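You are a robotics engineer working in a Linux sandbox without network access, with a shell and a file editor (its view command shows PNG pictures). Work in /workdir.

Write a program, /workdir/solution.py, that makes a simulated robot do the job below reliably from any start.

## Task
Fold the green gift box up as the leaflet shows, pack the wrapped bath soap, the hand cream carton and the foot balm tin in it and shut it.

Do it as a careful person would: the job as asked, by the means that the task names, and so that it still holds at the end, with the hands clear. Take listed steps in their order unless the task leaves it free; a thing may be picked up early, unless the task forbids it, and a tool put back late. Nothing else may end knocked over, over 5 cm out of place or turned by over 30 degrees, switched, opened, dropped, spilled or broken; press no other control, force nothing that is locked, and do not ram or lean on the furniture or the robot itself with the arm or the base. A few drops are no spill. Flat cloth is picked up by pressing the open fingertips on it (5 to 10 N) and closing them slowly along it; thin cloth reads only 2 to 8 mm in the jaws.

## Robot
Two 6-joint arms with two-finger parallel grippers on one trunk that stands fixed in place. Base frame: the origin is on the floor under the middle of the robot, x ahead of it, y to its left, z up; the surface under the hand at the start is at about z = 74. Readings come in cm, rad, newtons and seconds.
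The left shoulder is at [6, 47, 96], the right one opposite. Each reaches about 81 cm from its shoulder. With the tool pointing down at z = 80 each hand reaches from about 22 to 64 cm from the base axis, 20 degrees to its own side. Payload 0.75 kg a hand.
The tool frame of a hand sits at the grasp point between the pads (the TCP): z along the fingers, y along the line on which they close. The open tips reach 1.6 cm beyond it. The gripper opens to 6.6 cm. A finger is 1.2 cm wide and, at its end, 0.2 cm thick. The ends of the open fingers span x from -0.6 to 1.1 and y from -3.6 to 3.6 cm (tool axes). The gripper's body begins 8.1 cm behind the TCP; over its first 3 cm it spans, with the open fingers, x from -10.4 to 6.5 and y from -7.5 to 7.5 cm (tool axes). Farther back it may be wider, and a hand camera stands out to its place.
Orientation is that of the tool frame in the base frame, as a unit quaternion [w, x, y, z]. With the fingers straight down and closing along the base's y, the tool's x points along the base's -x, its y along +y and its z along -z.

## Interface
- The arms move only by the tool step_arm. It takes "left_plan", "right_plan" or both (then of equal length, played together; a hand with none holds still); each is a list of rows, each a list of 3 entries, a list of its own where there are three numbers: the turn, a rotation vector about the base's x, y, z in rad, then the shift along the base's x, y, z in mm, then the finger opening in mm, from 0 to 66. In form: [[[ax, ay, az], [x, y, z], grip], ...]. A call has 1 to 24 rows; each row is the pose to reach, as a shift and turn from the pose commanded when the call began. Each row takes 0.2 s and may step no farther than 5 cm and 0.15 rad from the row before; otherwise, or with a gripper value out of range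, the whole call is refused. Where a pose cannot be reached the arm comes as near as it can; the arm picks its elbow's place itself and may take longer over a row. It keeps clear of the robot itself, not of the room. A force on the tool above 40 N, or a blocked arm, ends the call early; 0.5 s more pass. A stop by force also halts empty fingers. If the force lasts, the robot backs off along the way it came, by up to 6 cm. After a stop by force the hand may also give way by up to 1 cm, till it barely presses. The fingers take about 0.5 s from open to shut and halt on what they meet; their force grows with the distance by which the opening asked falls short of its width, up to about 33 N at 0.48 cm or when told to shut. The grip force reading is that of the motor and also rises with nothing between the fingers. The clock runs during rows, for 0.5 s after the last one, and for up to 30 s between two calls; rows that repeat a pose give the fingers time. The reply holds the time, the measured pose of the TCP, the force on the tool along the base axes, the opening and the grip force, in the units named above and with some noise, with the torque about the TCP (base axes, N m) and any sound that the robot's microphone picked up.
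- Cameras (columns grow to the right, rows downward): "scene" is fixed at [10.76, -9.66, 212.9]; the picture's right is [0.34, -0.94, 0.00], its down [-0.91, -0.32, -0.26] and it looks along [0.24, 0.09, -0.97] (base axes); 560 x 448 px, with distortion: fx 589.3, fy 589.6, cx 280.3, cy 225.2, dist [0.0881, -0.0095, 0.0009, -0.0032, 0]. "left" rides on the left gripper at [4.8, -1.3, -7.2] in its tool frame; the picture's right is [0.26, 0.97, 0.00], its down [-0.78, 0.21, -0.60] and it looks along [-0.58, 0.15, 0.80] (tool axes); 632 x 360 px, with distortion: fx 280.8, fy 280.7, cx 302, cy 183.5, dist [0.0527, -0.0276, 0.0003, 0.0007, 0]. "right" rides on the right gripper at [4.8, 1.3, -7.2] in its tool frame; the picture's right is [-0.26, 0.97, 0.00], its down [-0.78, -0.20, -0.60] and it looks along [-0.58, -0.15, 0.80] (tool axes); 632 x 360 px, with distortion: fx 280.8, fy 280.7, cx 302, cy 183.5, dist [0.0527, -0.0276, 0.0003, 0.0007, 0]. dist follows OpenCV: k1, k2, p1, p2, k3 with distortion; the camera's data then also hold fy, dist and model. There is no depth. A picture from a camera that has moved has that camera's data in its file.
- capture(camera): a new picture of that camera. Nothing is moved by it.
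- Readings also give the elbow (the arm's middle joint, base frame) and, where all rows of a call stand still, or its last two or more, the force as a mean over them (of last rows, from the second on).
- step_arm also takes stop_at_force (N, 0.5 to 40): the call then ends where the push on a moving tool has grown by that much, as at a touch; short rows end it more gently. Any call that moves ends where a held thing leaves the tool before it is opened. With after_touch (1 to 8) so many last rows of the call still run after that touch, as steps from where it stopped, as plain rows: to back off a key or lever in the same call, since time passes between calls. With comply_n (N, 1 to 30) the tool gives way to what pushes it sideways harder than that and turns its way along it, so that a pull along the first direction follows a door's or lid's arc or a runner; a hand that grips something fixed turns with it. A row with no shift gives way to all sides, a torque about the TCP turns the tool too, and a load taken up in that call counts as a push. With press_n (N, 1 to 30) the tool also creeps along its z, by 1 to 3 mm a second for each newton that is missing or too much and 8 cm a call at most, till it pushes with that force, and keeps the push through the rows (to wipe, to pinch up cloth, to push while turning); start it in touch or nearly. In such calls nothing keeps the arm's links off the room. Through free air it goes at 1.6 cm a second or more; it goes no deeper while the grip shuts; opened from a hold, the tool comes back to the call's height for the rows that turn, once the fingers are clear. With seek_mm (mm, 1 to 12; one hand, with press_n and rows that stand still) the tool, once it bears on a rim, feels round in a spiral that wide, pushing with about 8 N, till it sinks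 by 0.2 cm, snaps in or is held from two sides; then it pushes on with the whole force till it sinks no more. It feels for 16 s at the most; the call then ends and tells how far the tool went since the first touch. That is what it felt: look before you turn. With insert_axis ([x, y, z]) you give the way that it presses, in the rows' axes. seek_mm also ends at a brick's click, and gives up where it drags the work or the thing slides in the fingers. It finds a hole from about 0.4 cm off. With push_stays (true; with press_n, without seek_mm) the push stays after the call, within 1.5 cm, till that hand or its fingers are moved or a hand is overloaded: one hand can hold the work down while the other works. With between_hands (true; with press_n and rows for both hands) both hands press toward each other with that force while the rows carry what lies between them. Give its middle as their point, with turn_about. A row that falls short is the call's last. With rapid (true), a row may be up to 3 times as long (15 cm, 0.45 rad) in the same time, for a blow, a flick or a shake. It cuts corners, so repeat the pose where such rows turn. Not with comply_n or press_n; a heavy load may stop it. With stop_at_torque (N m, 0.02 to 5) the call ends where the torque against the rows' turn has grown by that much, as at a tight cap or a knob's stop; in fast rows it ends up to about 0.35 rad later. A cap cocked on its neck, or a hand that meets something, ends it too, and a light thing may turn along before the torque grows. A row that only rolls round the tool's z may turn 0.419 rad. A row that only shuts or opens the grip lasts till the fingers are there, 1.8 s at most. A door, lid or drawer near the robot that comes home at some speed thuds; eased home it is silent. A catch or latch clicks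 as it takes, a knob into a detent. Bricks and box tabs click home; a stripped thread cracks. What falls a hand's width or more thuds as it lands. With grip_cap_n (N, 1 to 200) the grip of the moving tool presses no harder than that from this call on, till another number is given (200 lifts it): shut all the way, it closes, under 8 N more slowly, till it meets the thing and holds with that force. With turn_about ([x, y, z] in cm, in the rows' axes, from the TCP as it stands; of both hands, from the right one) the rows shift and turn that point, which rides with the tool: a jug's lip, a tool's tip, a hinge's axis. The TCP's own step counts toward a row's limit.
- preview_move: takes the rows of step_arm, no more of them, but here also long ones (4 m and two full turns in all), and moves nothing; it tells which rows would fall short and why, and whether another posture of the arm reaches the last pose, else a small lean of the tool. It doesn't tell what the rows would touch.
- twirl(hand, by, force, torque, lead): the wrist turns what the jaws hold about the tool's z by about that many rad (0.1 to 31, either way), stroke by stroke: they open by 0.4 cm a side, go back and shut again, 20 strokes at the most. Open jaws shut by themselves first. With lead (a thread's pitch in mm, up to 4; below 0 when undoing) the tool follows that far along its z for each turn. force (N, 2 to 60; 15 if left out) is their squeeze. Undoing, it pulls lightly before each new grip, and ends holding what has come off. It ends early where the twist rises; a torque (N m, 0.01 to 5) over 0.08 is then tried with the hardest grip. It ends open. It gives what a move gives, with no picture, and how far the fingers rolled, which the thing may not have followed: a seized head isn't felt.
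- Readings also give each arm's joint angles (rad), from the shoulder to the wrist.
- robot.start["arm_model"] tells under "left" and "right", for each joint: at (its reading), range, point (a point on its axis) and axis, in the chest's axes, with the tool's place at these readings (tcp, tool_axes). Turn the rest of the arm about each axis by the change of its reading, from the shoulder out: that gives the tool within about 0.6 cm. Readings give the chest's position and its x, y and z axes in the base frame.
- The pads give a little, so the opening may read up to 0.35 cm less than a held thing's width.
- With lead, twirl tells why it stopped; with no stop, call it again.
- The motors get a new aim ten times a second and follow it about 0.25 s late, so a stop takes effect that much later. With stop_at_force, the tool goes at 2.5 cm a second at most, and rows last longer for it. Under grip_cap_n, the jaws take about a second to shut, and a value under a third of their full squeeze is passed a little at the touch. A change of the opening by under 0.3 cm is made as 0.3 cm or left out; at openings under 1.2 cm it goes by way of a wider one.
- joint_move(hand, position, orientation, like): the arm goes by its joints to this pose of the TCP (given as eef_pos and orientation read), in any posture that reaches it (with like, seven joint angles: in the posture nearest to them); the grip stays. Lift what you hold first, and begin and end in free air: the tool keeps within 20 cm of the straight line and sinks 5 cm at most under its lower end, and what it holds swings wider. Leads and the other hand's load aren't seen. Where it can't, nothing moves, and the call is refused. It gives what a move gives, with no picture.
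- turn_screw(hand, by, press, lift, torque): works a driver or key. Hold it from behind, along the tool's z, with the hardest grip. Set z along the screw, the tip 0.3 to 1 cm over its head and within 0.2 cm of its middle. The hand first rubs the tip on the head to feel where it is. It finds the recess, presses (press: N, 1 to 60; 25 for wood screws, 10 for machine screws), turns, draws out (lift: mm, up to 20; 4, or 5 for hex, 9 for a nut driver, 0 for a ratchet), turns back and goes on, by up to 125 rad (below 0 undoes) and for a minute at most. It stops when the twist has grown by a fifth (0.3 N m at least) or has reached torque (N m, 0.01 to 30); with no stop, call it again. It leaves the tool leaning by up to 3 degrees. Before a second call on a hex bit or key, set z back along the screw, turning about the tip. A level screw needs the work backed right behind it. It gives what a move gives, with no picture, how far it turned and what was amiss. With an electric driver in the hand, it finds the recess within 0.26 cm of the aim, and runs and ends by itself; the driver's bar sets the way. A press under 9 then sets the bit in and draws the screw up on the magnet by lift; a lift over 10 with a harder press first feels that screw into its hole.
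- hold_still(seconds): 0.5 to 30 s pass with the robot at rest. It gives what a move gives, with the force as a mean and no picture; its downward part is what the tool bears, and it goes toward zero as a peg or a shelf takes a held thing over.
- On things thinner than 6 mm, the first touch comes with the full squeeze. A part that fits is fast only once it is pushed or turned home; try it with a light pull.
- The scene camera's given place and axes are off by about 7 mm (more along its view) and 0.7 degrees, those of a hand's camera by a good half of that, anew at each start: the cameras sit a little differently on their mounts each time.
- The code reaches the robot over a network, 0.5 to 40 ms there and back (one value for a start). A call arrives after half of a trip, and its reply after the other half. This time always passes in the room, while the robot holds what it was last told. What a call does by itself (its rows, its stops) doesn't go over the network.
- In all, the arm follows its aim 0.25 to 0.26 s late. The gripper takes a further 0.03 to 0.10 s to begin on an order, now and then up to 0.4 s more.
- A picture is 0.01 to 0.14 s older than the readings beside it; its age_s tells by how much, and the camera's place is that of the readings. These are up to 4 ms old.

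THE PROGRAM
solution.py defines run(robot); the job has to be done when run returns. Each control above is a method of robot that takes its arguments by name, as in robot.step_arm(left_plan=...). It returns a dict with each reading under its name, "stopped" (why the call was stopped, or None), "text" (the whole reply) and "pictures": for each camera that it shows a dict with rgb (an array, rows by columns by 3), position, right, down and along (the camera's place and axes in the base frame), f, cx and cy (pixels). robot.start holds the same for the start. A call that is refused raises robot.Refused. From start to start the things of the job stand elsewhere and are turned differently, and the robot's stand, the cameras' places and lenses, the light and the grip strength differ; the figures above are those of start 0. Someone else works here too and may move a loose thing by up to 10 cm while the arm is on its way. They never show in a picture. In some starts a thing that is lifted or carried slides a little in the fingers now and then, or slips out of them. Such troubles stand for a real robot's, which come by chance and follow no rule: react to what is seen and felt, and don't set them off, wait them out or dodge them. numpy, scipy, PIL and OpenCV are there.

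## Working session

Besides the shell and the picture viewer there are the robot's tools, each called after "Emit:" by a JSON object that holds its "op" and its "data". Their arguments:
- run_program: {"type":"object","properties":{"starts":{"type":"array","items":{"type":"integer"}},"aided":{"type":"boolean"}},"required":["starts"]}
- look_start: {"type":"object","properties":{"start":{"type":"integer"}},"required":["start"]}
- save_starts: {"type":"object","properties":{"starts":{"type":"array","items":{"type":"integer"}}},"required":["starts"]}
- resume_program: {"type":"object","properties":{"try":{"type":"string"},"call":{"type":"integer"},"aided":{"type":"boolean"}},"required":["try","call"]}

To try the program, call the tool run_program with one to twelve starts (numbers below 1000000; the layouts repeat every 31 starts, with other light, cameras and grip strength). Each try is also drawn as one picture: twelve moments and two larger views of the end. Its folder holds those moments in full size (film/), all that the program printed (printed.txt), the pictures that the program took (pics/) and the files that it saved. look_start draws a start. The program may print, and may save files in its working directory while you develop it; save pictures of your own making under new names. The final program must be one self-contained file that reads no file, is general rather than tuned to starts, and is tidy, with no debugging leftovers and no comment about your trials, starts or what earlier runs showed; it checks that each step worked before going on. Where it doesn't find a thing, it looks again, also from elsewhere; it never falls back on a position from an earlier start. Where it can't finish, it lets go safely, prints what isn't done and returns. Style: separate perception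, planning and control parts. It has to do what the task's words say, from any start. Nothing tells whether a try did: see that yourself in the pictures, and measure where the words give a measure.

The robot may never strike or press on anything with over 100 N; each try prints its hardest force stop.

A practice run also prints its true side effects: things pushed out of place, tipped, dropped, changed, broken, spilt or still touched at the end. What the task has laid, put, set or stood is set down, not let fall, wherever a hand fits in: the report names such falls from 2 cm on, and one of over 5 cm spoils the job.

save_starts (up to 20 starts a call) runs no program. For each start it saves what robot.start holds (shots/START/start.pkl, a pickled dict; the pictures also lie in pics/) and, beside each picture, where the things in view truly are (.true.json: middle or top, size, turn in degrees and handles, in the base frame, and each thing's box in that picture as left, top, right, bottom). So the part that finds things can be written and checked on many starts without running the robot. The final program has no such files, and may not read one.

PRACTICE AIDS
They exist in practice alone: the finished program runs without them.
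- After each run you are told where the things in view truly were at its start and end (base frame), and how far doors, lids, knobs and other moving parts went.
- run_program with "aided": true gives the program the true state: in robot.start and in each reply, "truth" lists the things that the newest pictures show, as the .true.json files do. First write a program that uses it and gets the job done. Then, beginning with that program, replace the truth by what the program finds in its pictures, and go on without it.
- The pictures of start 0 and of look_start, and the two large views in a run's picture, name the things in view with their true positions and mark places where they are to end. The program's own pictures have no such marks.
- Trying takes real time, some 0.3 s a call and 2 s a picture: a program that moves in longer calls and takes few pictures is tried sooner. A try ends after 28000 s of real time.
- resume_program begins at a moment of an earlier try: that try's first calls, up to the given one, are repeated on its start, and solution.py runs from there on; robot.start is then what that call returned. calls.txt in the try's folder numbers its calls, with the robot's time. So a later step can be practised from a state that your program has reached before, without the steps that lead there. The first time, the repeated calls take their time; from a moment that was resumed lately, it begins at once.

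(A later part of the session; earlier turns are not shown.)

```bash
cd /workdir; ls; ls runs; cat dev/lib.py dev/ctl.py dev/model.py dev/skills.py
```

```text
dev
pics
runs
shots
solution.py
start0
tmp
002_start1
004_start0
005_start8
006_start14
007_start0
007_start11
008_start11
009_start22
010_start22
011_start22
012_start22
013_start22
014_start22
015_start22
016_start22
017_start22
018_start22
019_start22
020_start22
021_start22
022_start22
023_start8
024_start26
import numpy as np, cv2, pickle, os, json
from scipy.spatial.transform import Rotation as Rot
np.set_printoptions(precision=2,suppress=True,linewidth=200)
H=('left','right')
def Rq(q): return Rot.from_quat([q[1],q[2],q[3],q[0]]).as_matrix()
def qR(R):
    q=Rot.from_matrix(R).as_quat(); return [float(q[3]),float(q[0]),float(q[1]),float(q[2])]
def rot(ax,deg): return Rot.from_euler(ax,deg,degrees=True).as_matrix()
def rv(R): return Rot.from_matrix(R).as_rotvec()
def Rv(w): return Rot.from_rotvec(w).as_matrix()
def unit(v): v=np.array(v,float); return v/np.linalg.norm(v)
DOWN=np.diag([-1.,1,-1])
def frame(z,y):
    z=unit(z); y=np.array(y,float); y=unit(y-z*(y@z)); return np.c_[np.cross(y,z),y,z]
SH={'left':np.array([6,47,96.]),'right':np.array([6,-47,96.])}
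L1=np.hypot(30,6); L2=30.; L3=20.; OFF=np.arctan2(6,30)
LO=np.array([-3.054,-1.815,0.035,-3.054,-1.8326,-3.054]); HI=np.array([3.054,1.2217,3.1067,3.054,2.199,3.054])
def Rx(a): c,s=np.cos(a),np.sin(a); return np.array([[1,0,0],[0,c,-s],[0,s,c]])
def Ry(a): c,s=np.cos(a),np.sin(a); return np.array([[c,0,s],[0,1,0],[-s,0,c]])
def Rz(a): c,s=np.cos(a),np.sin(a); return np.array([[c,-s,0],[s,c,0],[0,0,1]])
def fk(h,q,full=False):
    m=-1 if h=='left' else 1
    R=Rz(m*q[0]); e=SH[h]+R@Ry(q[1]+OFF)@[0,0,L1]
    Rf=R@Ry(q[1]+q[2]); w=e+Rf@[0,0,L2]
    Rt=Rf@Rz(m*q[3])@Ry(q[4])@Rz(m*q[5])
    p=w+Rt[:,2]*L3
    return (p,Rt,e,w) if full else (p,Rt)
def ik(h,p,R,flip=False):
    m=-1 if h=='left' else 1
    w=np.array(p)-R[:,2]*L3-SH[h]; d=np.linalg.norm(w)
    if d>L1+L2-1e-6: return None
    a=np.arctan2(w[1],w[0]); t=np.arctan2(np.hypot(w[0],w[1]),w[2])
    u=t-np.arccos((L1*L1+d*d-L2*L2)/(2*L1*d)); f=t+np.arccos((L2*L2+d*d-L1*L1)/(2*L2*d))
    M=(Rz(a)@Ry(f)).T@R
    b=np.arccos(np.clip(M[2,2],-1,1)); s=-1 if flip else 1
    return np.array([m*a,u-OFF,f-u+OFF,m*np.arctan2(s*M[1,2],s*M[0,2]),s*b,m*np.arctan2(s*M[2,1],-s*M[2,0])])
def margin(h,p,R):
    q=ik(h,p,R)
    if q is None: return -1
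    return min((q-LO).min(),(HI-q).min(),q[2]-OFF-0.15)
def q6(r,h): return np.delete(np.array(r[h+'_joint angles']),2)
def proj(c,P):
    P=np.atleast_2d(P)-c['position']; X=np.c_[P@c['right'],P@c['down'],P@c['along']]
    x=X[:,0]/X[:,2]; y=X[:,1]/X[:,2]; k1,k2,p1,p2,k3=c['dist']; r2=x*x+y*y; k=1+k1*r2+k2*r2*r2+k3*r2**3
    return np.c_[c['cx']+c['f']*(x*k+2*p1*x*y+p2*(r2+2*x*x)),c['cy']+c['fy']*(y*k+p1*(r2+2*y*y)+2*p2*x*y)]
class A:
    def __init__(s,robot,resume=None):
        s.r=robot; s.last=robot.start; s.n=0; s.log=[]
        s.p={h:np.array(s.last[h+'_eef_pos'],float) for h in H}
        s.R={h:Rq(s.last[h+'_orientation']) for h in H}
        s.g={'left':66,'right':66}; s.truth={}; s.states={}
        if resume:
            st=pickle.load(open(f'/workdir/runs/{resume[0]}/states.pkl','rb'))
            s.p,s.R,s.g,s.truth,s.last=st[resume[1]]; s.n=resume[1]; s.states={k:v for k,v in st.items() if k<=s.n}
        else: s.note(robot.start,0)
    def note(s,r,inc=1):
        s.n+=inc
        for t in r.get('truth',[]): s.truth[t['name'].replace('green gift box ','')]=t
        s.states[s.n]=pickle.loads(pickle.dumps((s.p,s.R,s.g,s.truth,{k:v for k,v in s.last.items() if k!='pictures'})))
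    def save(s):
        pickle.dump(s.states,open('states.pkl','wb')); pickle.dump(s.log,open('log.pkl','wb'))
    def pos(s,h): return np.array(s.last[h+'_eef_pos'])
    def ori(s,h): return Rq(s.last[h+'_orientation'])
    def path(s,plans,v=3.0,w=0.14,hold=0,quiet=False,**kw):
        """plans: hand -> list of (p,R,g); equal length"""
        rows={h:[] for h in plans}; cur={h:(s.p[h],s.R[h],s.g[h]) for h in plans}
        for k in range(len(next(iter(plans.values())))):
            nx={}
            for h in plans:
                p,R,g=plans[h][k]; nx[h]=(cur[h][0] if p is None else np.array(p,float),cur[h][1] if R is None else R,cur[h][2] if g is None else g)
            n=int(max(max(np.linalg.norm(nx[h][0]-cur[h][0])/v,np.linalg.norm(rv(nx[h][1]@cur[h][1].T))/w) for h in plans)-1e-9)+1
            for h in plans:
                a,b=cur[h],nx[h]; ww=rv(b[1]@a[1].T)
                for i in range(1,n+1): rows[h].append((a[0]+(b[0]-a[0])*i/n,Rv(ww*i/n)@a[1],b[2]))
            cur=nx
        for h in plans:
            rows[h]+=[rows[h][-1]]*hold
            mm=min(margin(h,r[0],r[1]) for r in rows[h])
            if mm<0: print('!! IK margin',h,mm)
        N=len(next(iter(rows.values())))
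        for i in range(0,N,24):
            arg={h+'_plan':[[[float(x) for x in rv(R@s.R[h].T)],[float(x) for x in (p-s.p[h])*10],float(g)] for p,R,g in rows[h][i:i+24]] for h in plans}
            s.last=s.r.step_arm(**arg,**kw)
            for h in plans: s.p[h],s.R[h],s.g[h]=rows[h][i:i+24][-1]
            extra=[l for l in s.last['text'].split('\n') if not l.startswith(('t:','left_','right_','chest','left joints','right joints'))]
            if s.last['stopped']:
                for h in plans: s.p[h]=s.pos(h); s.R[h]=s.ori(h)
            s.note(s.last)
            if not quiet or extra:
                for h in plans: print(f"#{s.n} {h[0]} cmd{s.p[h]} d{s.pos(h)-s.p[h]} r{np.degrees(rv(s.ori(h)@s.R[h].T)).round(1)} F{s.last[h+'_wrist_force']} g{s.last[h+'_finger_gap']}",s.last['stopped'] or '',extra or '')
            if s.last['stopped']: break
        return s.last
    def go(s,h,p=None,R=None,g=None,**kw): return s.path({h:[(p,R,g)]},**kw)
    def cap(s,cam,tag=''):
        r=s.r.capture(camera=cam); s.note(r); pic=r['pictures'][cam]
        s.log.append(dict(tag=tag,n=s.n,cam=cam,pic=pic,last={k:v for k,v in s.last.items() if k not in('pictures','truth')},cmd=(dict(s.p),dict(s.R)),truth=dict(s.truth)))
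        return pic
    def angles(s):
        return {k:t['now'] for k,t in s.truth.items() if 'now' in t and abs(t['now'])>0.5}
def boxpose(T):
    """true pose of a flat blank from a truth dict"""
    b=T['green gift box']; c=np.array(b['centre'],float); a=np.radians(b['yaw'])
    ref={'left side':(-9.65,0),'right side':(9.65,0),'front wall':(0,-8.65),'back wall':(0,8.65)}
    return c,a
def rectify(pic,c,a,ext=(-18,18,-24,38),s=20,z=74.25):
    xs=np.arange(ext[0],ext[1],1/s); ys=np.arange(ext[2],ext[3],1/s)
    X,Y=np.meshgrid(xs[::-1],ys[::-1],indexing='ij')
    P=np.c_[X.ravel(),Y.ravel(),0*X.ravel()]@Rz(a).T+[c[0],c[1],z]
    uv=proj(pic,P).astype(np.float32).reshape(*X.shape,2)
    d=(P-pic['position']); bad=((d@pic['along'])/np.linalg.norm(d,axis=1)<0.55).reshape(X.shape); uv[bad]=-10
    return cv2.remap(pic['rgb'],uv[...,0],uv[...,1],cv2.INTER_CUBIC)
def _jm(s,h,p,R):
    q=ik(h,p,R); s.last=s.r.joint_move(hand=h,position=[float(x) for x in p],orientation=qR(R),like=[float(x) for x in np.insert(q,2,0)])
    s.p[h]=np.array(p,float); s.R[h]=R; s.note(s.last)
    print(f"#{s.n} jm {h[0]} d{s.pos(h)-s.p[h]} r{np.degrees(rv(s.ori(h)@s.R[h].T)).round(1)}")
A.jm=_jm
from lib import *
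from vis import *
SAG=np.radians([0,-1.5,-0.42,0,-0.1,0]); BAND=np.radians([0.2,0.72,0.35,0.05,0.1,0.15])
TIPZ=1.6; TIPX=0.33
def tip(side,g):
    """fingertip (pad side, middle) in tool axes; side +1/-1/0"""
    return np.array([TIPX,side*g/20,TIPZ])
class Ctl:
    KEYS=('cmd','goal','g','off','bias','dir','mount','truth','last','n','mem')
    def __init__(s,robot,resume=None):
        s.r=robot; s.log=[]; s.states={}; s.trace=[]
        if resume:
            import glob
            d=sorted(glob.glob(f'/workdir/runs/{resume[0]}*'))[0]
            st=pickle.load(open(d+'/states.pkl','rb'))
            for k,v in pickle.loads(st[resume[1]]).items(): setattr(s,k,v)
            s.states={k:v for k,v in st.items() if k<=s.n}
            s.last=robot.start
            for t in robot.start.get('truth',[]): s.truth[t['name'].replace('green gift box ','')]=t
            return
        s.last=robot.start; s.n=0; s.truth={}; s.mem={}
        s.off={h:np.zeros(6) for h in H}; s.bias={h:np.zeros(6) for h in H}; s.dir={h:np.zeros(6) for h in H}
        s.mount=dict(MOUNT); s.g={h:66 for h in H}
        s.goal={h:s.pose(h) for h in H}; s.cmd={h:fk(h,s.qread(h)+SAG) for h in H}
        s.note(robot.start,0)
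    def note(s,r,inc=1):
        s.n+=inc
        for t in r.get('truth',[]): s.truth[t['name'].replace('green gift box ','')]=dict(t,n=s.n)
        s.snap()
    def snap(s):
        d={k:getattr(s,k) for k in s.KEYS}; d['last']={k:v for k,v in s.last.items() if k not in('pictures','truth')}; s.states[s.n]=pickle.dumps(d)
    def save(s):
        s.snap(); pickle.dump(s.states,open('states.pkl','wb')); pickle.dump(s.log,open('log.pkl','wb')); pickle.dump(s.trace,open('trace.pkl','wb'))
    def qread(s,h):
        q=ik(h,np.array(s.last[h+'_eef_pos']),Rq(s.last[h+'_orientation'])); q0=q6(s.last,h)
        return q if q is not None and np.abs(q-q0).max()<0.03 else q0
    def pose(s,h): return fk(h,s.qread(h)+s.off[h])
    def at(s,h,pt): p,R=s.pose(h); return p+R@pt
    def force(s,h): return np.array(s.last.get(h+'_mean force',s.last[h+'_wrist_force']))
    def jm(s,h,p,R):
        q=ik(h,p,R)-s.off[h]+SAG; pc,Rc=fk(h,q)
        s.last=s.r.joint_move(hand=h,position=[float(x) for x in pc],orientation=qR(Rc),like=[float(x) for x in np.insert(q,2,0)])
        s.cmd[h]=(pc,Rc); s.goal[h]=(np.array(p,float),R); s.bias[h][:]=0; s.dir[h][:]=0; s.note(s.last)
    def path(s,plans,v=3.0,w=0.12,hold=1,quiet=False,fric=1.0,tag='',joint=False,**kw):
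        rows={h:[] for h in plans}; cur={h:(*s.goal[h],s.g[h]) for h in plans}
        for k in range(len(next(iter(plans.values())))):
            nx={}
            for h in plans:
                p,R,g=plans[h][k]; nx[h]=(cur[h][0] if p is None else np.array(p,float),cur[h][1] if R is None else R,cur[h][2] if g is None else g)
            n=int(max(max(np.linalg.norm(nx[h][0]-cur[h][0])/v,np.linalg.norm(rv(nx[h][1]@cur[h][1].T))/w) for h in plans)-1e-9)+1
            if joint:
                Q={h:(ik(h,*cur[h][:2]),ik(h,*nx[h][:2])) for h in plans}
                for h in plans:
                    F=[fk(h,Q[h][0]+(Q[h][1]-Q[h][0])*t) for t in np.linspace(0,1,21)]
                    n=max(n,int(max(max(np.linalg.norm(a[0]-b[0])/v,np.linalg.norm(rv(a[1]@b[1].T))/w) for a,b in zip(F,F[1:]))*20)+1)
            for h in plans:
                a,b=cur[h],nx[h]; ww=rv(b[1]@a[1].T)
                for i in range(1,n+1): rows[h].append((*fk(h,Q[h][0]+(Q[h][1]-Q[h][0])*i/n),b[2]) if joint else (a[0]+(b[0]-a[0])*i/n,Rv(ww*i/n)@a[1],b[2]))
            cur=nx
        cm={h:[] for h in plans}
        for h in plans:
            rows[h]+=[rows[h][-1]]*hold; q0=ik(h,*s.goal[h])
            for p,R,g in rows[h]:
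                q=ik(h,p,R)
                if q is None or margin(h,p,R)<-0.01: s.save(); raise RuntimeError(f'unreachable {h} {p} {q}')
                s.dir[h]=np.clip(s.dir[h]+(q-q0)/0.002,-1,1); q0=q
                cm[h].append(fk(h,q-s.off[h]+SAG+s.bias[h]+fric*BAND*s.dir[h]))
        N=len(next(iter(rows.values())))
        for i in range(0,N,24):
            arg={h+'_plan':[[[float(x) for x in rv(R@s.cmd[h][1].T)],[float(x) for x in (p-s.cmd[h][0])*10],float(r[2])] for (p,R),r in zip(cm[h][i:i+24],rows[h][i:i+24])] for h in plans}
            s.last=s.r.step_arm(**arg,**kw)
            for h in plans: s.cmd[h]=cm[h][i:i+24][-1]; r=rows[h][i:i+24][-1]; s.goal[h]=r[:2]; s.g[h]=r[2]
            extra=[l for l in s.last['text'].split('\n') if not l.startswith(('t:','left_','right_','chest','left joints','right joints'))]
            if s.last['stopped']:
                for h in plans: s.cmd[h]=fk(h,s.qread(h)+SAG); s.goal[h]=s.pose(h); s.bias[h][:]=0
            s.note(s.last)
            for h in plans: s.trace.append((s.n,h,ik(h,*s.cmd[h]),s.qread(h),s.dir[h].copy(),s.force(h)))
            if (not quiet and i+24>=N) or extra:
                for h in plans:
                    p,R=s.pose(h); print(f"#{s.n} {tag} {h[0]} d{p-s.goal[h][0]} r{np.degrees(rv(R@s.goal[h][1].T)).round(1)} F{s.force(h).round(0)} g{s.last[h+'_finger_gap']}/{s.last[h+'_grasp_force']}",s.last['stopped'] or '',extra or '')
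            if s.last['stopped']: break
        return s.last
    def go(s,h,p=None,R=None,g=None,pt=None,**kw):
        if pt is not None: p=np.array(p)-(s.goal[h][1] if R is None else R)@pt
        return s.path({h:[(p,R,g)]},**kw)
    def settle(s,h,tol=0.12,tries=3):
        for i in range(tries):
            if np.linalg.norm(s.pose(h)[0]-s.goal[h][0])<tol: return
            e=ik(h,*s.goal[h])-s.off[h]-s.qread(h); s.bias[h]+=e
            d=np.where(np.abs(e)>0.0015,np.sign(e),s.dir[h]); s.dir[h]=d
            s.go(h,quiet=True)
    def cap(s,cam,tag=''):
        r=s.r.capture(camera=cam); s.note(r); pic=r['pictures'][cam]
        e=dict(tag=tag,n=s.n,cam=cam,pic=pic,q={h:s.qread(h) for h in H},off=dict(s.off),mount=dict(s.mount),last={k:v for k,v in s.last.items() if k not in('pictures','truth')},truth=dict(s.truth))
        s.log.append(e); return e
    def angles(s):
        return ' '.join(f"{''.join(w[0] for w in k.split())}={t['now']:.0f}{'' if t['n']==s.n else '?'}" for k,t in sorted(s.truth.items()) if 'now' in t and abs(t['now'])>0.5)
    def see(s,cam='scene',tag=''):
        s.cap(cam,tag); b=s.truth['green gift box']; print(f'  #{s.n} {tag}:',s.angles(),'| box',b['centre'],b['yaw'],b['tilt'])
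    def calibrate(s,h,c,ang,n=6):
        """dev calibration against the true blank"""
        sg=-1 if h=='left' else 1; E=[]; best=[]
        base=np.degrees(np.arctan2(*(c-SH[h])[1::-1]))
        for yaw,tx,ty,z in [(0,0,10,97),(50,-25,0,92),(-50,25,0,92),(-80*sg,-20*sg,-10,90),(20*sg,20*sg,-20,95),(-30*sg,0,-30,90)][:n]:
            R=rot('z',base)@rot('y',ty)@rot('x',tx)@rot('z',yaw)@DOWN; d=R@unit([-0.33,0,0.94]); t=np.r_[c[:2],74]+d*(z+7-74)/d[2]; p=t-R@[4.8,0,-7.2]
            for k in range(40):
                if margin(h,p,R)>0.12: break
                p=p+unit((SH[h]-p)*[1,1,0])
            (s.jm if not E else lambda *a:s.go(*a,quiet=True,hold=2,joint=True))(h,p,R); E.append(s.cap(h,'cal'))
        m=calib_mount(h,[e['pic'] for e in E]); s.mount[h]=m[:2]; off=np.zeros(6)
        for it in range(2):
            D=[]
            for e in E:
                p,R=fk(h,e['q'][h]+off); r=fit_tool(e['pic'],p,R,m,c,ang,sig=(0.6,0.06) if it==0 else (0.4,0.02))
                if r and r['n']>30: D.append((e['q'][h],p+r['x'][:3],Rv(r['x'][3:])@R,r['sd']))
            def res(z):
                o=[z/np.radians([1.5,0.7,0.7,3,1,3])*0.3]
                for q,p,R,sd in D: a,b=fk(h,q+z); o.append(np.r_[a-p,rv(b@R.T)]/sd)
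                return np.concatenate(o)
            r=least_squares(res,off,loss='soft_l1',f_scale=0.5); off=r.x
        s.off[h]=off; s.goal[h]=s.pose(h); print('cal',h,len(D),np.degrees(off),round(r.cost,1),m[0]-MOUNT[h][0]); s.snap()

class Box:
    def __init__(s,c,a): s.c=np.r_[c[:2],74.]; s.a=a; s.R=Rz(a)
    def P(s,x,y,z=0): return s.c+s.R@[x,y,z]
    def D(s,x,y,z=0): return s.R@[x,y,z]
def aim(h,p,z,y,pt=np.zeros(3),pref=None):
    """tool frame with fingers along z, closing along +-y: the better reachable sign"""
    best=None
    for sg in ((1,-1) if pref is None else (pref,)):
        R=frame(z,sg*np.array(y)); q=ik(h,p-R@pt,R); sc=-9 if q is None else -abs(q[5])
        if best is None or sc>best[0]: best=(sc,R,sg)
    return best[1],best[2]
def lean(d,deg):
    """fingers point down and by deg toward d"""
    return unit(d)*np.sin(np.radians(deg))-np.array([0,0,np.cos(np.radians(deg))])
from lib import *
TABLE=74.; MID=0.14
def _sym(pts): return pts+[(-x,y) for x,y in pts[::-1]]
def _mir(pts): return [(-x,y) for x,y in pts[::-1]]
_side=[(9.65,-8.32),(14.95,-8.32),(14.95,8.32),(9.65,8.32)]
_ear=[(10,8.32),(14.75,8.32),(14.75,12.4),(13.75,14.2),(10,14.2)]
_earf=[(x,-y) for x,y in _ear[::-1]]
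_wing=[(9.15,14.5),(10,14.8),(11,15.3),(12,16.6),(13,18.3),(13.55,19.5),(13.55,28.1),(9.15,29.7)]
# name: parent, point on the crease, outward direction, outline (anticlockwise)
PANELS={
 'floor':(None,(0,0),(0,0),_sym([(9.65,-8.65),(9.65,8.65)])),
 'right side':('floor',(9.65,0),(1,0),_side),'left side':('floor',(-9.65,0),(-1,0),_mir(_side)),
 'right back ear':('right side',(12.3,8.32),(0,1),_ear),'left back ear':('left side',(-12.3,8.32),(0,1),_mir(_ear)),
 'right front ear':('right side',(12.3,-8.32),(0,-1),_earf),'left front ear':('left side',(-12.3,-8.32),(0,-1),_mir(_earf)),
 'front wall':('floor',(0,-8.65),(0,-1),_sym([(9.65,-13.96),(9.65,-8.65)])),
 'wall top':('front wall',(0,-13.96),(0,-1),_sym([(9.2,-14.63),(9.2,-13.96)])),
 'inner wall':('wall top',(0,-14.63),(0,-1),_sym([(8.75,-19.65),(9.15,-14.63)])),
 'back wall':('floor',(0,8.65),(0,1),_sym([(9.65,8.65),(9.65,13.96)])),
 'lid':('back wall',(0,13.96),(0,1),_sym([(9.15,13.96),(9.15,30.28)])),
 'right lid wing':('lid',(9.15,23.5),(1,0),_wing),'left lid wing':('lid',(-9.15,23.5),(-1,0),_mir(_wing)),
 'lid flap':('lid',(0,30.28),(0,1),_sym([(8.6,30.28),(7.35,34.87)]))}
class Box:
    def __init__(s,c,a,ang=None):
        s.c=np.r_[c[:2],TABLE]; s.a=a; s.R=Rz(a); s.ang={k:0. for k in PANELS}; s.ang.update(ang or {})
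    def P(s,x,y,z=0): return s.c+s.R@[x,y,z]
    def D(s,x,y,z=0): return s.R@[x,y,z]
    def L(s,p): return s.R.T@(p-s.c)
    def frames(s):
        F={}
        for k,(par,o,u,_) in PANELS.items():
            if par is None: F[k]=(s.R,s.P(0,0,MID)); continue
            R0,t0=F[par]; R=Rv(np.array([u[1],-u[0],0.])*np.radians(s.ang[k])); o=np.r_[o,0.]
            F[k]=(R0@R,t0+R0@(o-R@o))
        return F
    def on(s,k,x,y,z=0): R,t=s.frames()[k]; return t+R@[x,y,z]
def true_box(T):
    b=T['green gift box']; n=b.get('n'); ang={k:T[k]['now'] for k in PANELS if k in T and 'now' in T[k]}
    B=Box((0,0),0,ang); A=[(0,0)]; C=[b['centre'][:2]]
    for k in ang:
        if T[k].get('n')!=n or 'wing' in k: continue
        o=np.array(PANELS[k][3]); m=(o.min(0)+o.max(0))/2
        par=PANELS[k][0]
        if par!='floor' and (par not in T or T[par].get('n')!=n): continue
        A.append(B.on(k,*m)[:2]); C.append(T[k]['centre'][:2])
    A=np.array(A);C=np.array(C); a=np.radians(b['yaw'])
    if len(A)>3:
        a2=np.angle(((C-C.mean(0))@[1,1j]*np.conj((A-A.mean(0))@[1,1j])).sum()); a=a+np.clip(a2-a,-0.009,0.009)
    return Box(np.array(b['centre'][:2]),a,ang)
from ctl import *
from model import *
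UP=np.array([0,0,1.])
def look(a,tag='',cam='scene'):
    a.cap(cam,tag); B=true_box(a.truth); print(f'  #{a.n} {tag}:',a.angles(),'| box',B.c[:2],round(np.degrees(B.a),1),a.truth['green gift box']['centre'][2],a.truth['green gift box']['tilt']); return B
def gap(a,h): return a.last[h+'_finger_gap']*10
def rise(a,h,z=86,g=None):
    p=a.goal[h][0]
    if p[2]<z: a.go(h,np.r_[p[:2],z],g=g,quiet=True,hold=0)
def park(a,h):
    rise(a,h,88); s=1 if h=='left' else -1
    a.go(h,[33,s*42,100],rot('z',0)@DOWN,66,joint=True,quiet=True,v=4.5,hold=0)
def drag(a,h,B,B2,at=(0,0),press=0.7):
    p=B.P(*at); d=unit((p-SH[h])*[1,1,0]); far=max(np.linalg.norm((b.P(*at)-SH[h])[:2]) for b in(B,B2)); L=np.clip((far-52)*2.2,0,40)
    R,_=aim(h,p,lean(d,L),np.cross(UP,d)); t=tip(0,0)
    a.go(h,p+8*UP,R,66,pt=t,joint=True,quiet=True); a.go(h,p+UP,pt=t,quiet=True); a.go(h,p+(0.28-press)*UP,pt=t,v=0.6,quiet=True)
    p0=a.at(h,t); R0=a.pose(h)[1]; T=B2.R@B.R.T; want=B2.P(*B.L(p0)); aimp=want.copy(); aimp[2]=TABLE+0.28-press; R1=T@R
    a.go(h,aimp,R1,pt=t,v=1.2,w=0.04,tag='drag')
    e=want-a.at(h,t); e[2]=0; a.go(h,aimp+e,pt=t,v=1,tag='drag')
    q=a.at(h,t); a.go(h,q+UP*1.5,pt=t,v=1,quiet=True,hold=0); rise(a,h)
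def crease(a,h,B,name,along,r,tilts=(42,42,30),over=2.3,press=2.0,cap=14,dbg=True):
    _,o,u,_=PANELS[name]; O=B.P(*o)+B.D(abs(u[1]),abs(u[0]))*along; u=B.D(*u)
    R0,sg=aim(h,O+3*u,lean(-u,2.5),u); Rt=lambda l:frame(lean(u,l),sg*u); P=lambda g:tip(-sg,g)
    def st(tag):
        if not dbg: return
        g=gap(a,h); p,R=a.pose(h); gf=a.last[h+'_grasp_force']; F=a.force(h); a.cap(h,tag); b=true_box(a.truth); Ob=b.P(*o)
        print('   ',a.n,tag,a.truth[name]['now'],*[np.array([(p+R@tip(s,g)-Ob)@u,(p+R@tip(s,g))[2]-74]) for s in(-sg,sg)],round(g),gf,F.round(),b.c[:2],round(np.degrees(b.a),1))
    d=min(6.6-r-0.55,1.0)
    a.go(h,O-d*u+8*UP,R0,66,pt=P(66),joint=True,quiet=True); a.go(h,O-d*u+UP,pt=P(66),quiet=True); a.settle(h)
    for i,l in enumerate(tilts):
        last=i==len(tilts)-1
        a.go(h,O-(d+0.3)*u-press*UP*(0.5 if i else 1),pt=P(66),v=0.6,quiet=True,grip_cap_n=200 if i==0 else cap,hold=0)
        if last:
            a.go(h,O-(d+0.5)*u-press*UP,Rt(10),32,pt=P(32),v=0.5,w=0.06,quiet=True,hold=1); st('half')
            a.go(h,O-(d+0.5)*u-(press+0.3)*UP,Rt(l),20,pt=P(20),v=0.5,w=0.06,quiet=True,hold=0)
            a.go(h,O-(d+0.5)*u-(press+0.3)*UP,None,0,pt=P(12),v=0.3,quiet=True,hold=8); st('over')
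            q=a.at(h,P(gap(a,h))); a.go(h,q+0.8*UP-0.5*u,Rt(0),66,pt=P(66),v=0.6,w=0.08,quiet=True); rise(a,h); st('up'); break
        a.go(h,g=0 if i else round(r*10+3),hold=6 if i else 1,quiet=True); st('shut'); g=gap(a,h)
        q=a.at(h,P(g)); q[2]=TABLE; g=g-6
        a.go(h,q-0.6*u-(press+0.3)*UP,Rt(8),0,pt=P(g),v=0.5,w=0.06,quiet=True,hold=0,grip_cap_n=cap)
        a.go(h,q-0.3*u-(press+0.3)*UP,Rt(l),0,pt=P(g-2),v=0.5,w=0.08,quiet=True,hold=2); st('tilt')
        O=a.at(h,P(gap(a,h))); O[2]=TABLE; d=over if i==len(tilts)-2 else 0.7
        a.go(h,O-0.3*u+0.8*UP,None,66,pt=P(66),v=1,quiet=True,hold=0); st('open')
        a.go(h,O-d*u+0.8*UP,R0,66,pt=P(66),v=1,quiet=True,hold=0); st('back')
```

```bash
cd /workdir; cat solution.py; cat dev/vis.py; cat dev/view.py; head -80 runs/024_start26/printed.txt
```

```text
import sys; sys.path.insert(0,'/workdir/dev')
from skills import *
def run(robot):
  a=Ctl(robot)
  try:
    c,ang=truth_box(a.truth)
    park(a,'right'); a.calibrate('left',c,ang); park(a,'left'); a.calibrate('right',Box(c,ang).P(0,0),ang); park(a,'right'); B=look(a,'cal')
    drag(a,'left',B,Box((38.5,18),0),at=(0,5)); B=look(a,'dragged')
    crease(a,'left',B,'right side',5,5.3); B=look(a,'far')
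  finally: a.save()
from lib import *
from scipy.optimize import least_squares
from scipy.ndimage import map_coordinates, gaussian_filter
MOUNT={'left':(np.array([4.83,-1.28,-7.2]),np.array([[0.2563,-0.7757,-0.5768],[0.9666,0.2057,0.1528],[0.0002,-0.5967,0.8025]]))}
MOUNT['right']=(MOUNT['left'][0]*[1,-1,1],MOUNT['left'][1]*np.outer([1,-1,1],[-1,1,1]))
def mkcam(pic,p,C):
    d={k:pic[k] for k in('f','fy','cx','cy','dist','rgb')}; d.update(position=p,right=C[:,0],down=C[:,1],along=C[:,2]); return d
def finger_pts(gap):
    A0=np.array([-0.14,-0.05,1.61]);A1=np.array([-1.38,0.29,-1.9]);B0=np.array([0.81,0.23,1.61]);B1=np.array([1.44,1.45,-1.4]);T=np.array([0.81,-0.04,1.61])
    cen=(A0+A1+B0+B1)/4; P=[];D=[];O=[]; o=np.array([0,gap/2,0])
    for sg in(1,-1):
        S=np.array([1,sg,1])
        for a,b,ts in [(A0,A1,np.linspace(0.06,0.95,10)),(B0,B1,np.linspace(0.06,0.8,10)),(A0,T,np.linspace(0.25,0.75,4))]:
            for t in ts: P.append((a+(b-a)*t+o)*S); D.append((b-a)*S); O.append((cen+o)*S)
    return np.array(P),np.array(D),np.array(O)
def calib_mount(h,pics,gap=6.6):
    t0,C0=MOUNT[h]; x=np.zeros(6); P,D,O=finger_pts(gap); SIG=np.r_[[0.35]*3,[0.004]*3]
    G=[gaussian_filter(p['rgb'].astype(float).max(2),0.8) for p in pics]
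    cam=lambda x:mkcam(pics[0],t0+x[:3],Rv(x[3:])@C0)
    for rng in [28,20,10,5,3,3]:
        c=cam(x); u=proj(c,P); t=proj(c,P+0.01*D)-u; n=np.c_[t[:,1],-t[:,0]]; n/=np.linalg.norm(n,axis=1)[:,None]; n*=np.sign(((u-proj(c,O))*n).sum(1))[:,None]
        k=np.arange(-rng,rng+0.01,0.5); Q=u[:,None]+k[None,:,None]*n[:,None]; M=[]
        for g in G:
            v=map_coordinates(g,[Q[...,1],Q[...,0]],order=1,mode='nearest'); gr=v[:,2:]-v[:,:-2]; j=(gr/(v[:,1:-1]+20)).argmax(1)
            ww=np.clip(gr,0,None)**2*(np.abs(np.arange(gr.shape[1])[None]-j[:,None]-0.5)<4)
            M.append((u+((ww*k[1:-1]).sum(1)/(ww.sum(1)+1e-9))[:,None]*n,gr[np.arange(len(j)),j]>5))
        r=least_squares(lambda x:np.concatenate([((proj(cam(x),P)-q)*n).sum(1)*w/0.5 for q,w in M]+[x/SIG]),x,loss='soft_l1',f_scale=2,x_scale=SIG); x=r.x
    return t0+x[:3],Rv(x[3:])@C0,np.median(np.abs(r.fun))*0.5
half=[(0,-19.65),(3.4,-19.65),None,(3.9,-19.9),(6.8,-19.9),None,(7.3,-19.65),(8.75,-19.65),(9.15,-14.6),None,(10,-14.2),(13.75,-14.2),(14.75,-12.4),(14.75,-8.6),None,(14.95,-8.3),(14.95,8.3),None,(14.75,8.6),(14.75,12.4),(13.75,14.2),(11.5,14.2),None,(12,16.6),(13,18.3),(13.55,19.5),(13.55,28.1),(9.4,29.6),None,(8.6,30.6),(7.35,34.87),(0,34.87)]
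def _outline():
    P=[];N=[]
    for a,b in zip(half,half[1:]):
        if not(a and b): continue
        a=np.array(a);b=np.array(b);L=np.linalg.norm(b-a); d=(b-a)/L
        for t in np.arange(0.35,L-0.3,0.5):
            for s in(1,-1): P.append(np.r_[(a+d*t)*[s,1],0.13]); N.append([d[1]*s,-d[0],0])
    return np.array(P),np.array(N)
OP,ON=_outline()
def green(rgb):
    f=cv2.GaussianBlur(rgb.astype(np.float32),(0,0),0.7); return (f[...,1]-f[...,0])/(f[...,1]+f[...,0]+10)
def fit_tool(pic,p,R,mount,c,a,sig=(0.6,0.06),sel=None):
    """true tool pose from the flat outline"""
    G=green(pic['rgb']); P,N=(OP,ON) if sel is None else (OP[sel(OP)],ON[sel(OP)])
    P0=P@Rz(a).T+[c[0],c[1],74]; Nw=N@Rz(a).T; h,w=G.shape; S=np.r_[[sig[0]]*3,[sig[1]]*3]
    def cam(x): Rt=Rv(x[3:])@R; return mkcam(pic,p+x[:3]+Rt@mount[0],Rt@mount[1])
    x=np.zeros(6)
    for rng in [30,20,10,5,3,3]:
        cc=cam(x); Pw=P0+np.outer(np.sign(((P0-cc['position'])*Nw).sum(1)),[0,0,0.13])
        u=proj(cc,Pw); t=proj(cc,Pw+0.01*np.cross([0,0,1],Nw))-u; n=np.c_[t[:,1],-t[:,0]]; n/=np.linalg.norm(n,axis=1)[:,None]; n*=np.sign(((proj(cc,Pw+0.01*Nw)-u)*n).sum(1))[:,None]
        d=Pw-cc['position']; ok=(u[:,0]>3)&(u[:,0]<w-4)&(u[:,1]>3)&(u[:,1]<h-4)&(d@cc['along']/np.linalg.norm(d,axis=1)>0.55)
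        k=np.arange(-rng-3,rng+3.01,0.5); Q=u[:,None]+k[None,:,None]*n[:,None]
        g=map_coordinates(G,[Q[...,1],Q[...,0]],order=1,mode='nearest')
        sc=np.minimum(g[:,:-12],-g[:,12:]); gr=g[:,5:-7]-g[:,7:-5]; j=(gr*(sc>0.07)).argmax(1); I=np.arange(len(u)); ok&=sc[I,j]>0.07
        ww=np.clip(gr,0,None)**2*(np.abs(np.arange(gr.shape[1])[None]-j[:,None])<4)
        q=u+((ww*k[6:-6]).sum(1)/(ww.sum(1)+1e-9))[:,None]*n
        if ok.sum()<10: return None
        fs=max(rng/5,0.7)
        def res(x):
            e=((proj(cam(x),Pw[ok])-q[ok])*n[ok]).sum(1)/fs; return np.r_[np.sign(e)*np.sqrt(np.log1p(e*e))*0.5,x/S]
        r=least_squares(res,x,x_scale=S); x=r.x
    sd=np.sqrt(np.diag(np.linalg.inv(r.jac.T@r.jac)))
    return dict(x=x,sd=sd,n=ok.sum(),e=np.median(np.abs(((proj(cam(x),Pw[ok])-q[ok])*n[ok]).sum(1))),cam=cam(x),pts=Pw[ok])
def truth_box(T):
    """least-squares pose of the flat blank from all part places"""
    ref={'green gift box':(0,0),'left side':(-12.31,0),'right side':(12.31,0),'front wall':(0,-11.31),'back wall':(0,11.31),'lid':(0,22.13),'inner wall':(0,-17.25),'wall top':(0,-14.3),'left front ear':(-12.3,-11.26),'right front ear':(12.3,-11.26),'left back ear':(-12.3,11.26),'right back ear':(12.3,11.26)}
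    K=[k for k in ref if k in T]; A=np.array([ref[k] for k in K]); B=np.array([T[k]['centre'][:2] for k in K])
    z=((B-B.mean(0))@[1,1j]*np.conj((A-A.mean(0))@[1,1j])).sum(); a=np.angle(z)
    return np.r_[B.mean(0)-Rz(a)[:2,:2]@A.mean(0),74.],a
import sys,pickle,cv2,numpy as np,glob
def load(run):
    d=sorted(glob.glob(f'/workdir/runs/{int(run):03d}_*'))[0]; return pickle.load(open(d+'/log.pkl','rb'))
def montage(ims,cols,scale=1,out='/workdir/tmp/v.png'):
    h=max(i.shape[0] for i in ims); w=max(i.shape[1] for i in ims)
    ims=[cv2.copyMakeBorder(i,0,h-i.shape[0],0,w-i.shape[1],cv2.BORDER_CONSTANT) for i in ims]
    while len(ims)%cols: ims.append(np.zeros_like(ims[0]))
    m=np.vstack([np.hstack(ims[i:i+cols]) for i in range(0,len(ims),cols)])
    if scale!=1: m=cv2.resize(m,None,fx=scale,fy=scale,interpolation=cv2.INTER_AREA if scale<1 else cv2.INTER_CUBIC)
    cv2.imwrite(out,m)
def bright(im,g=0.7): return (255*(im/255.)**g).astype(np.uint8)
if __name__=='__main__':
    L=load(sys.argv[1]); sel=eval(sys.argv[2]) if len(sys.argv)>2 else None
    cols=int(sys.argv[3]) if len(sys.argv)>3 else 3; sc=float(sys.argv[4]) if len(sys.argv)>4 else 1
    ims=[]
    for i,e in enumerate(L):
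        if sel is not None and i not in sel: continue
        im=e['pic']['rgb'][:,:,::-1]
        if e['cam']!='scene': im=im[::-1,::-1]
        im=bright(im.copy()); cv2.putText(im,f"{i} #{e['n']} {e['cam']} {e['tag']}",(4,18),0,0.6,(0,255,255),2); ims.append(im)
    montage(ims,cols,sc)
cal left 6 [ 2.09 -1.09  1.62 -2.07 -2.86  0.25] 21.7 [-0.01  0.33 -0.35]
cal right 6 [ 1.62  0.08 -0.33 -3.49 -1.25 -0.96] 9.7 [-0.42 -0.21 -0.19]
  #28 cal:  | box [43.5 16.5] -0.5 74.1 0
#32 drag l d[ 0.96 -0.35  1.03] r[-1.4 -1.9 -0.4] F[ 6. -2.  3.] g6.59/0.1  
#33 drag l d[ 0.94 -0.36  1.01] r[-1.4 -1.7 -0.4] F[ 7. -3.  3.] g6.59/0.0  
  #36 dragged:  | box [40.2 17.4] 0.2 74.1 0
#41  l d[0. 0. 0.] r[0. 0. 0.] F[-12.   7.  37.] g5.9/3.1 stopped in row 1 (left hand): the force on the tool passed its limit at 40 N (the readings are from after the stop); the commanded pose is now the measured one ['stops so far: 1, the hardest at 40 N', 'stopped in row 1 (left hand): the force on the tool passed its limit at 40 N (the readings are from after the stop); the commanded pose is now the measured one']
    42 shut 0.7 [-0.47  0.66] [5.42 0.43] 59 3.1 [-12.   7.  37.] [40.3 17.3] -0.0
#43  l d[ 0.94 -0.4   2.78] r[-1.2 -2.1  0. ] F[-4.  2. 19.] g2.74/0.9  ['stops so far: 1, the hardest at 40 N']
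#44  l d[ 0.57 -0.45  1.04] r[-0.9 -1.1  0.4] F[-1.  0. 12.] g0.0/7.9  ['stops so far: 1, the hardest at 40 N']
    45 tilt 0.1 [-0.19  0.46] [-0.19  0.46] 0 7.9 [-1.  0. 12.] [42.2 16.7] 0.2
#46  l d[-0.3   0.1  -0.18] r[-0.4  0.3  0.4] F[-1. -1. -2.] g6.55/0.1  ['stops so far: 1, the hardest at 40 N']
    47 open 0.2 [-0.08  0.64] [4.81 5.  ] 66 0.1 [-1. -1. -2.] [41.5 16.7] 1.0
#48  l d[ 0.05  0.26 -0.17] r[ 0.4 -0.2  0.5] F[-4.  3.  2.] g6.55/0.0  ['stops so far: 1, the hardest at 40 N']
    49 back 0.2 [-0.01  0.62] [6.53 0.36] 66 0.0 [-4.  3.  2.] [41.4 16.7] 1.1
#50  l d[0.4  0.29 1.61] r[ 0.1 -0.2  0.2] F[-2.  3. 23.] g6.59/1.3  ['stops so far: 1, the hardest at 40 N']
#51  l d[0.3  0.03 1.63] r[-0.  -0.1  0.2] F[-10.   5.  22.] g5.11/12.4  ['stops so far: 1, the hardest at 40 N']
    52 shut 0.3 [0.16 0.59] [5.27 0.38] 51 12.4 [-10.   5.  22.] [41.9 16.5] 0.8
#53  l d[ 1.13 -0.13  3.04] r[-0.9 -1.7  0.4] F[-4.  2. 23.] g4.97/13.2  ['stops so far: 1, the hardest at 40 N']
#54  l d[ 0.57 -0.64  1.35] r[-0.5 -1.4 -0. ] F[-3.  1. 14.] g0.0/17.7  ['stops so far: 1, the hardest at 40 N']
    55 tilt 0.3 [-0.34  0.51] [-0.34  0.51] 0 17.7 [-3.  1. 14.] [44.3 15.7] 1.5
#56  l d[-0.28  0.16 -0.18] r[-0.1  0.5  0.2] F[-2.  1. -3.] g6.59/0.0  ['stops so far: 1, the hardest at 40 N']
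    57 open 0.2 [-0.34  0.64] [4.59 5.01] 66 0.0 [-2.  1. -3.] [43.7 15.8] 2.0
#58  l d[-0.04  0.2  -0.18] r[0.4 0.2 0.1] F[-7.  4.  2.] g6.59/0.1  ['stops so far: 1, the hardest at 40 N']
    59 back 0.2 [-1.18  0.63] [5.4  0.32] 66 0.1 [-7.  4.  2.] [42.8 15.8] 1.9
#60  l d[0.35 0.17 1.65] r[ 0.  -0.3  0.2] F[-2.  2. 21.] g6.59/0.9  ['stops so far: 1, the hardest at 40 N']
#61  l d[2.07 0.25 3.  ] r[-1.6 -3.4  1. ] F[ 4.  2. 15.] g5.4/9.8  ['stops so far: 1, the hardest at 40 N']
    62 half 16.4 [-0.53  0.66] [4.72 1.91] 54 9.8 [ 4.  2. 15.] [42.8 15.7] 1.9
#63  l d[ 1.53 -0.09  2.9 ] r[-1.7 -2.7  1.2] F[-3.  3. 20.] g1.87/0.1  ['stops so far: 1, the hardest at 40 N']
#64  l d[ 1.46 -0.25  2.55] r[-1.6 -2.4  0.6] F[ 1.  1. 14.] g0.0/1.6  ['stops so far: 1, the hardest at 40 N']
    65 over 2.2 [-0.51  0.58] [-0.51  0.58] 0 1.6 [ 1.  1. 14.] [43.7 15.3] 1.7
#66  l d[-0.28  0.22 -0.26] r[0.3 0.4 0.1] F[-8.  3.  1.] g6.59/0.1  ['stops so far: 1, the hardest at 40 N']
#67  l d[-0.37  0.2  -0.52] r[0.3 0.6 0.2] F[ 0.  0. -2.] g6.59/0.0  ['stops so far: 1, the hardest at 40 N']
    68 up 2.2 [0.11 9.92] [6.69 9.85] 66 0.0 [ 0.  0. -2.] [42.2 15.6] 1.3
  #69 far: rbe=1 rs=2 | box [42.2 15.6] 1.3 74.1 0
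```

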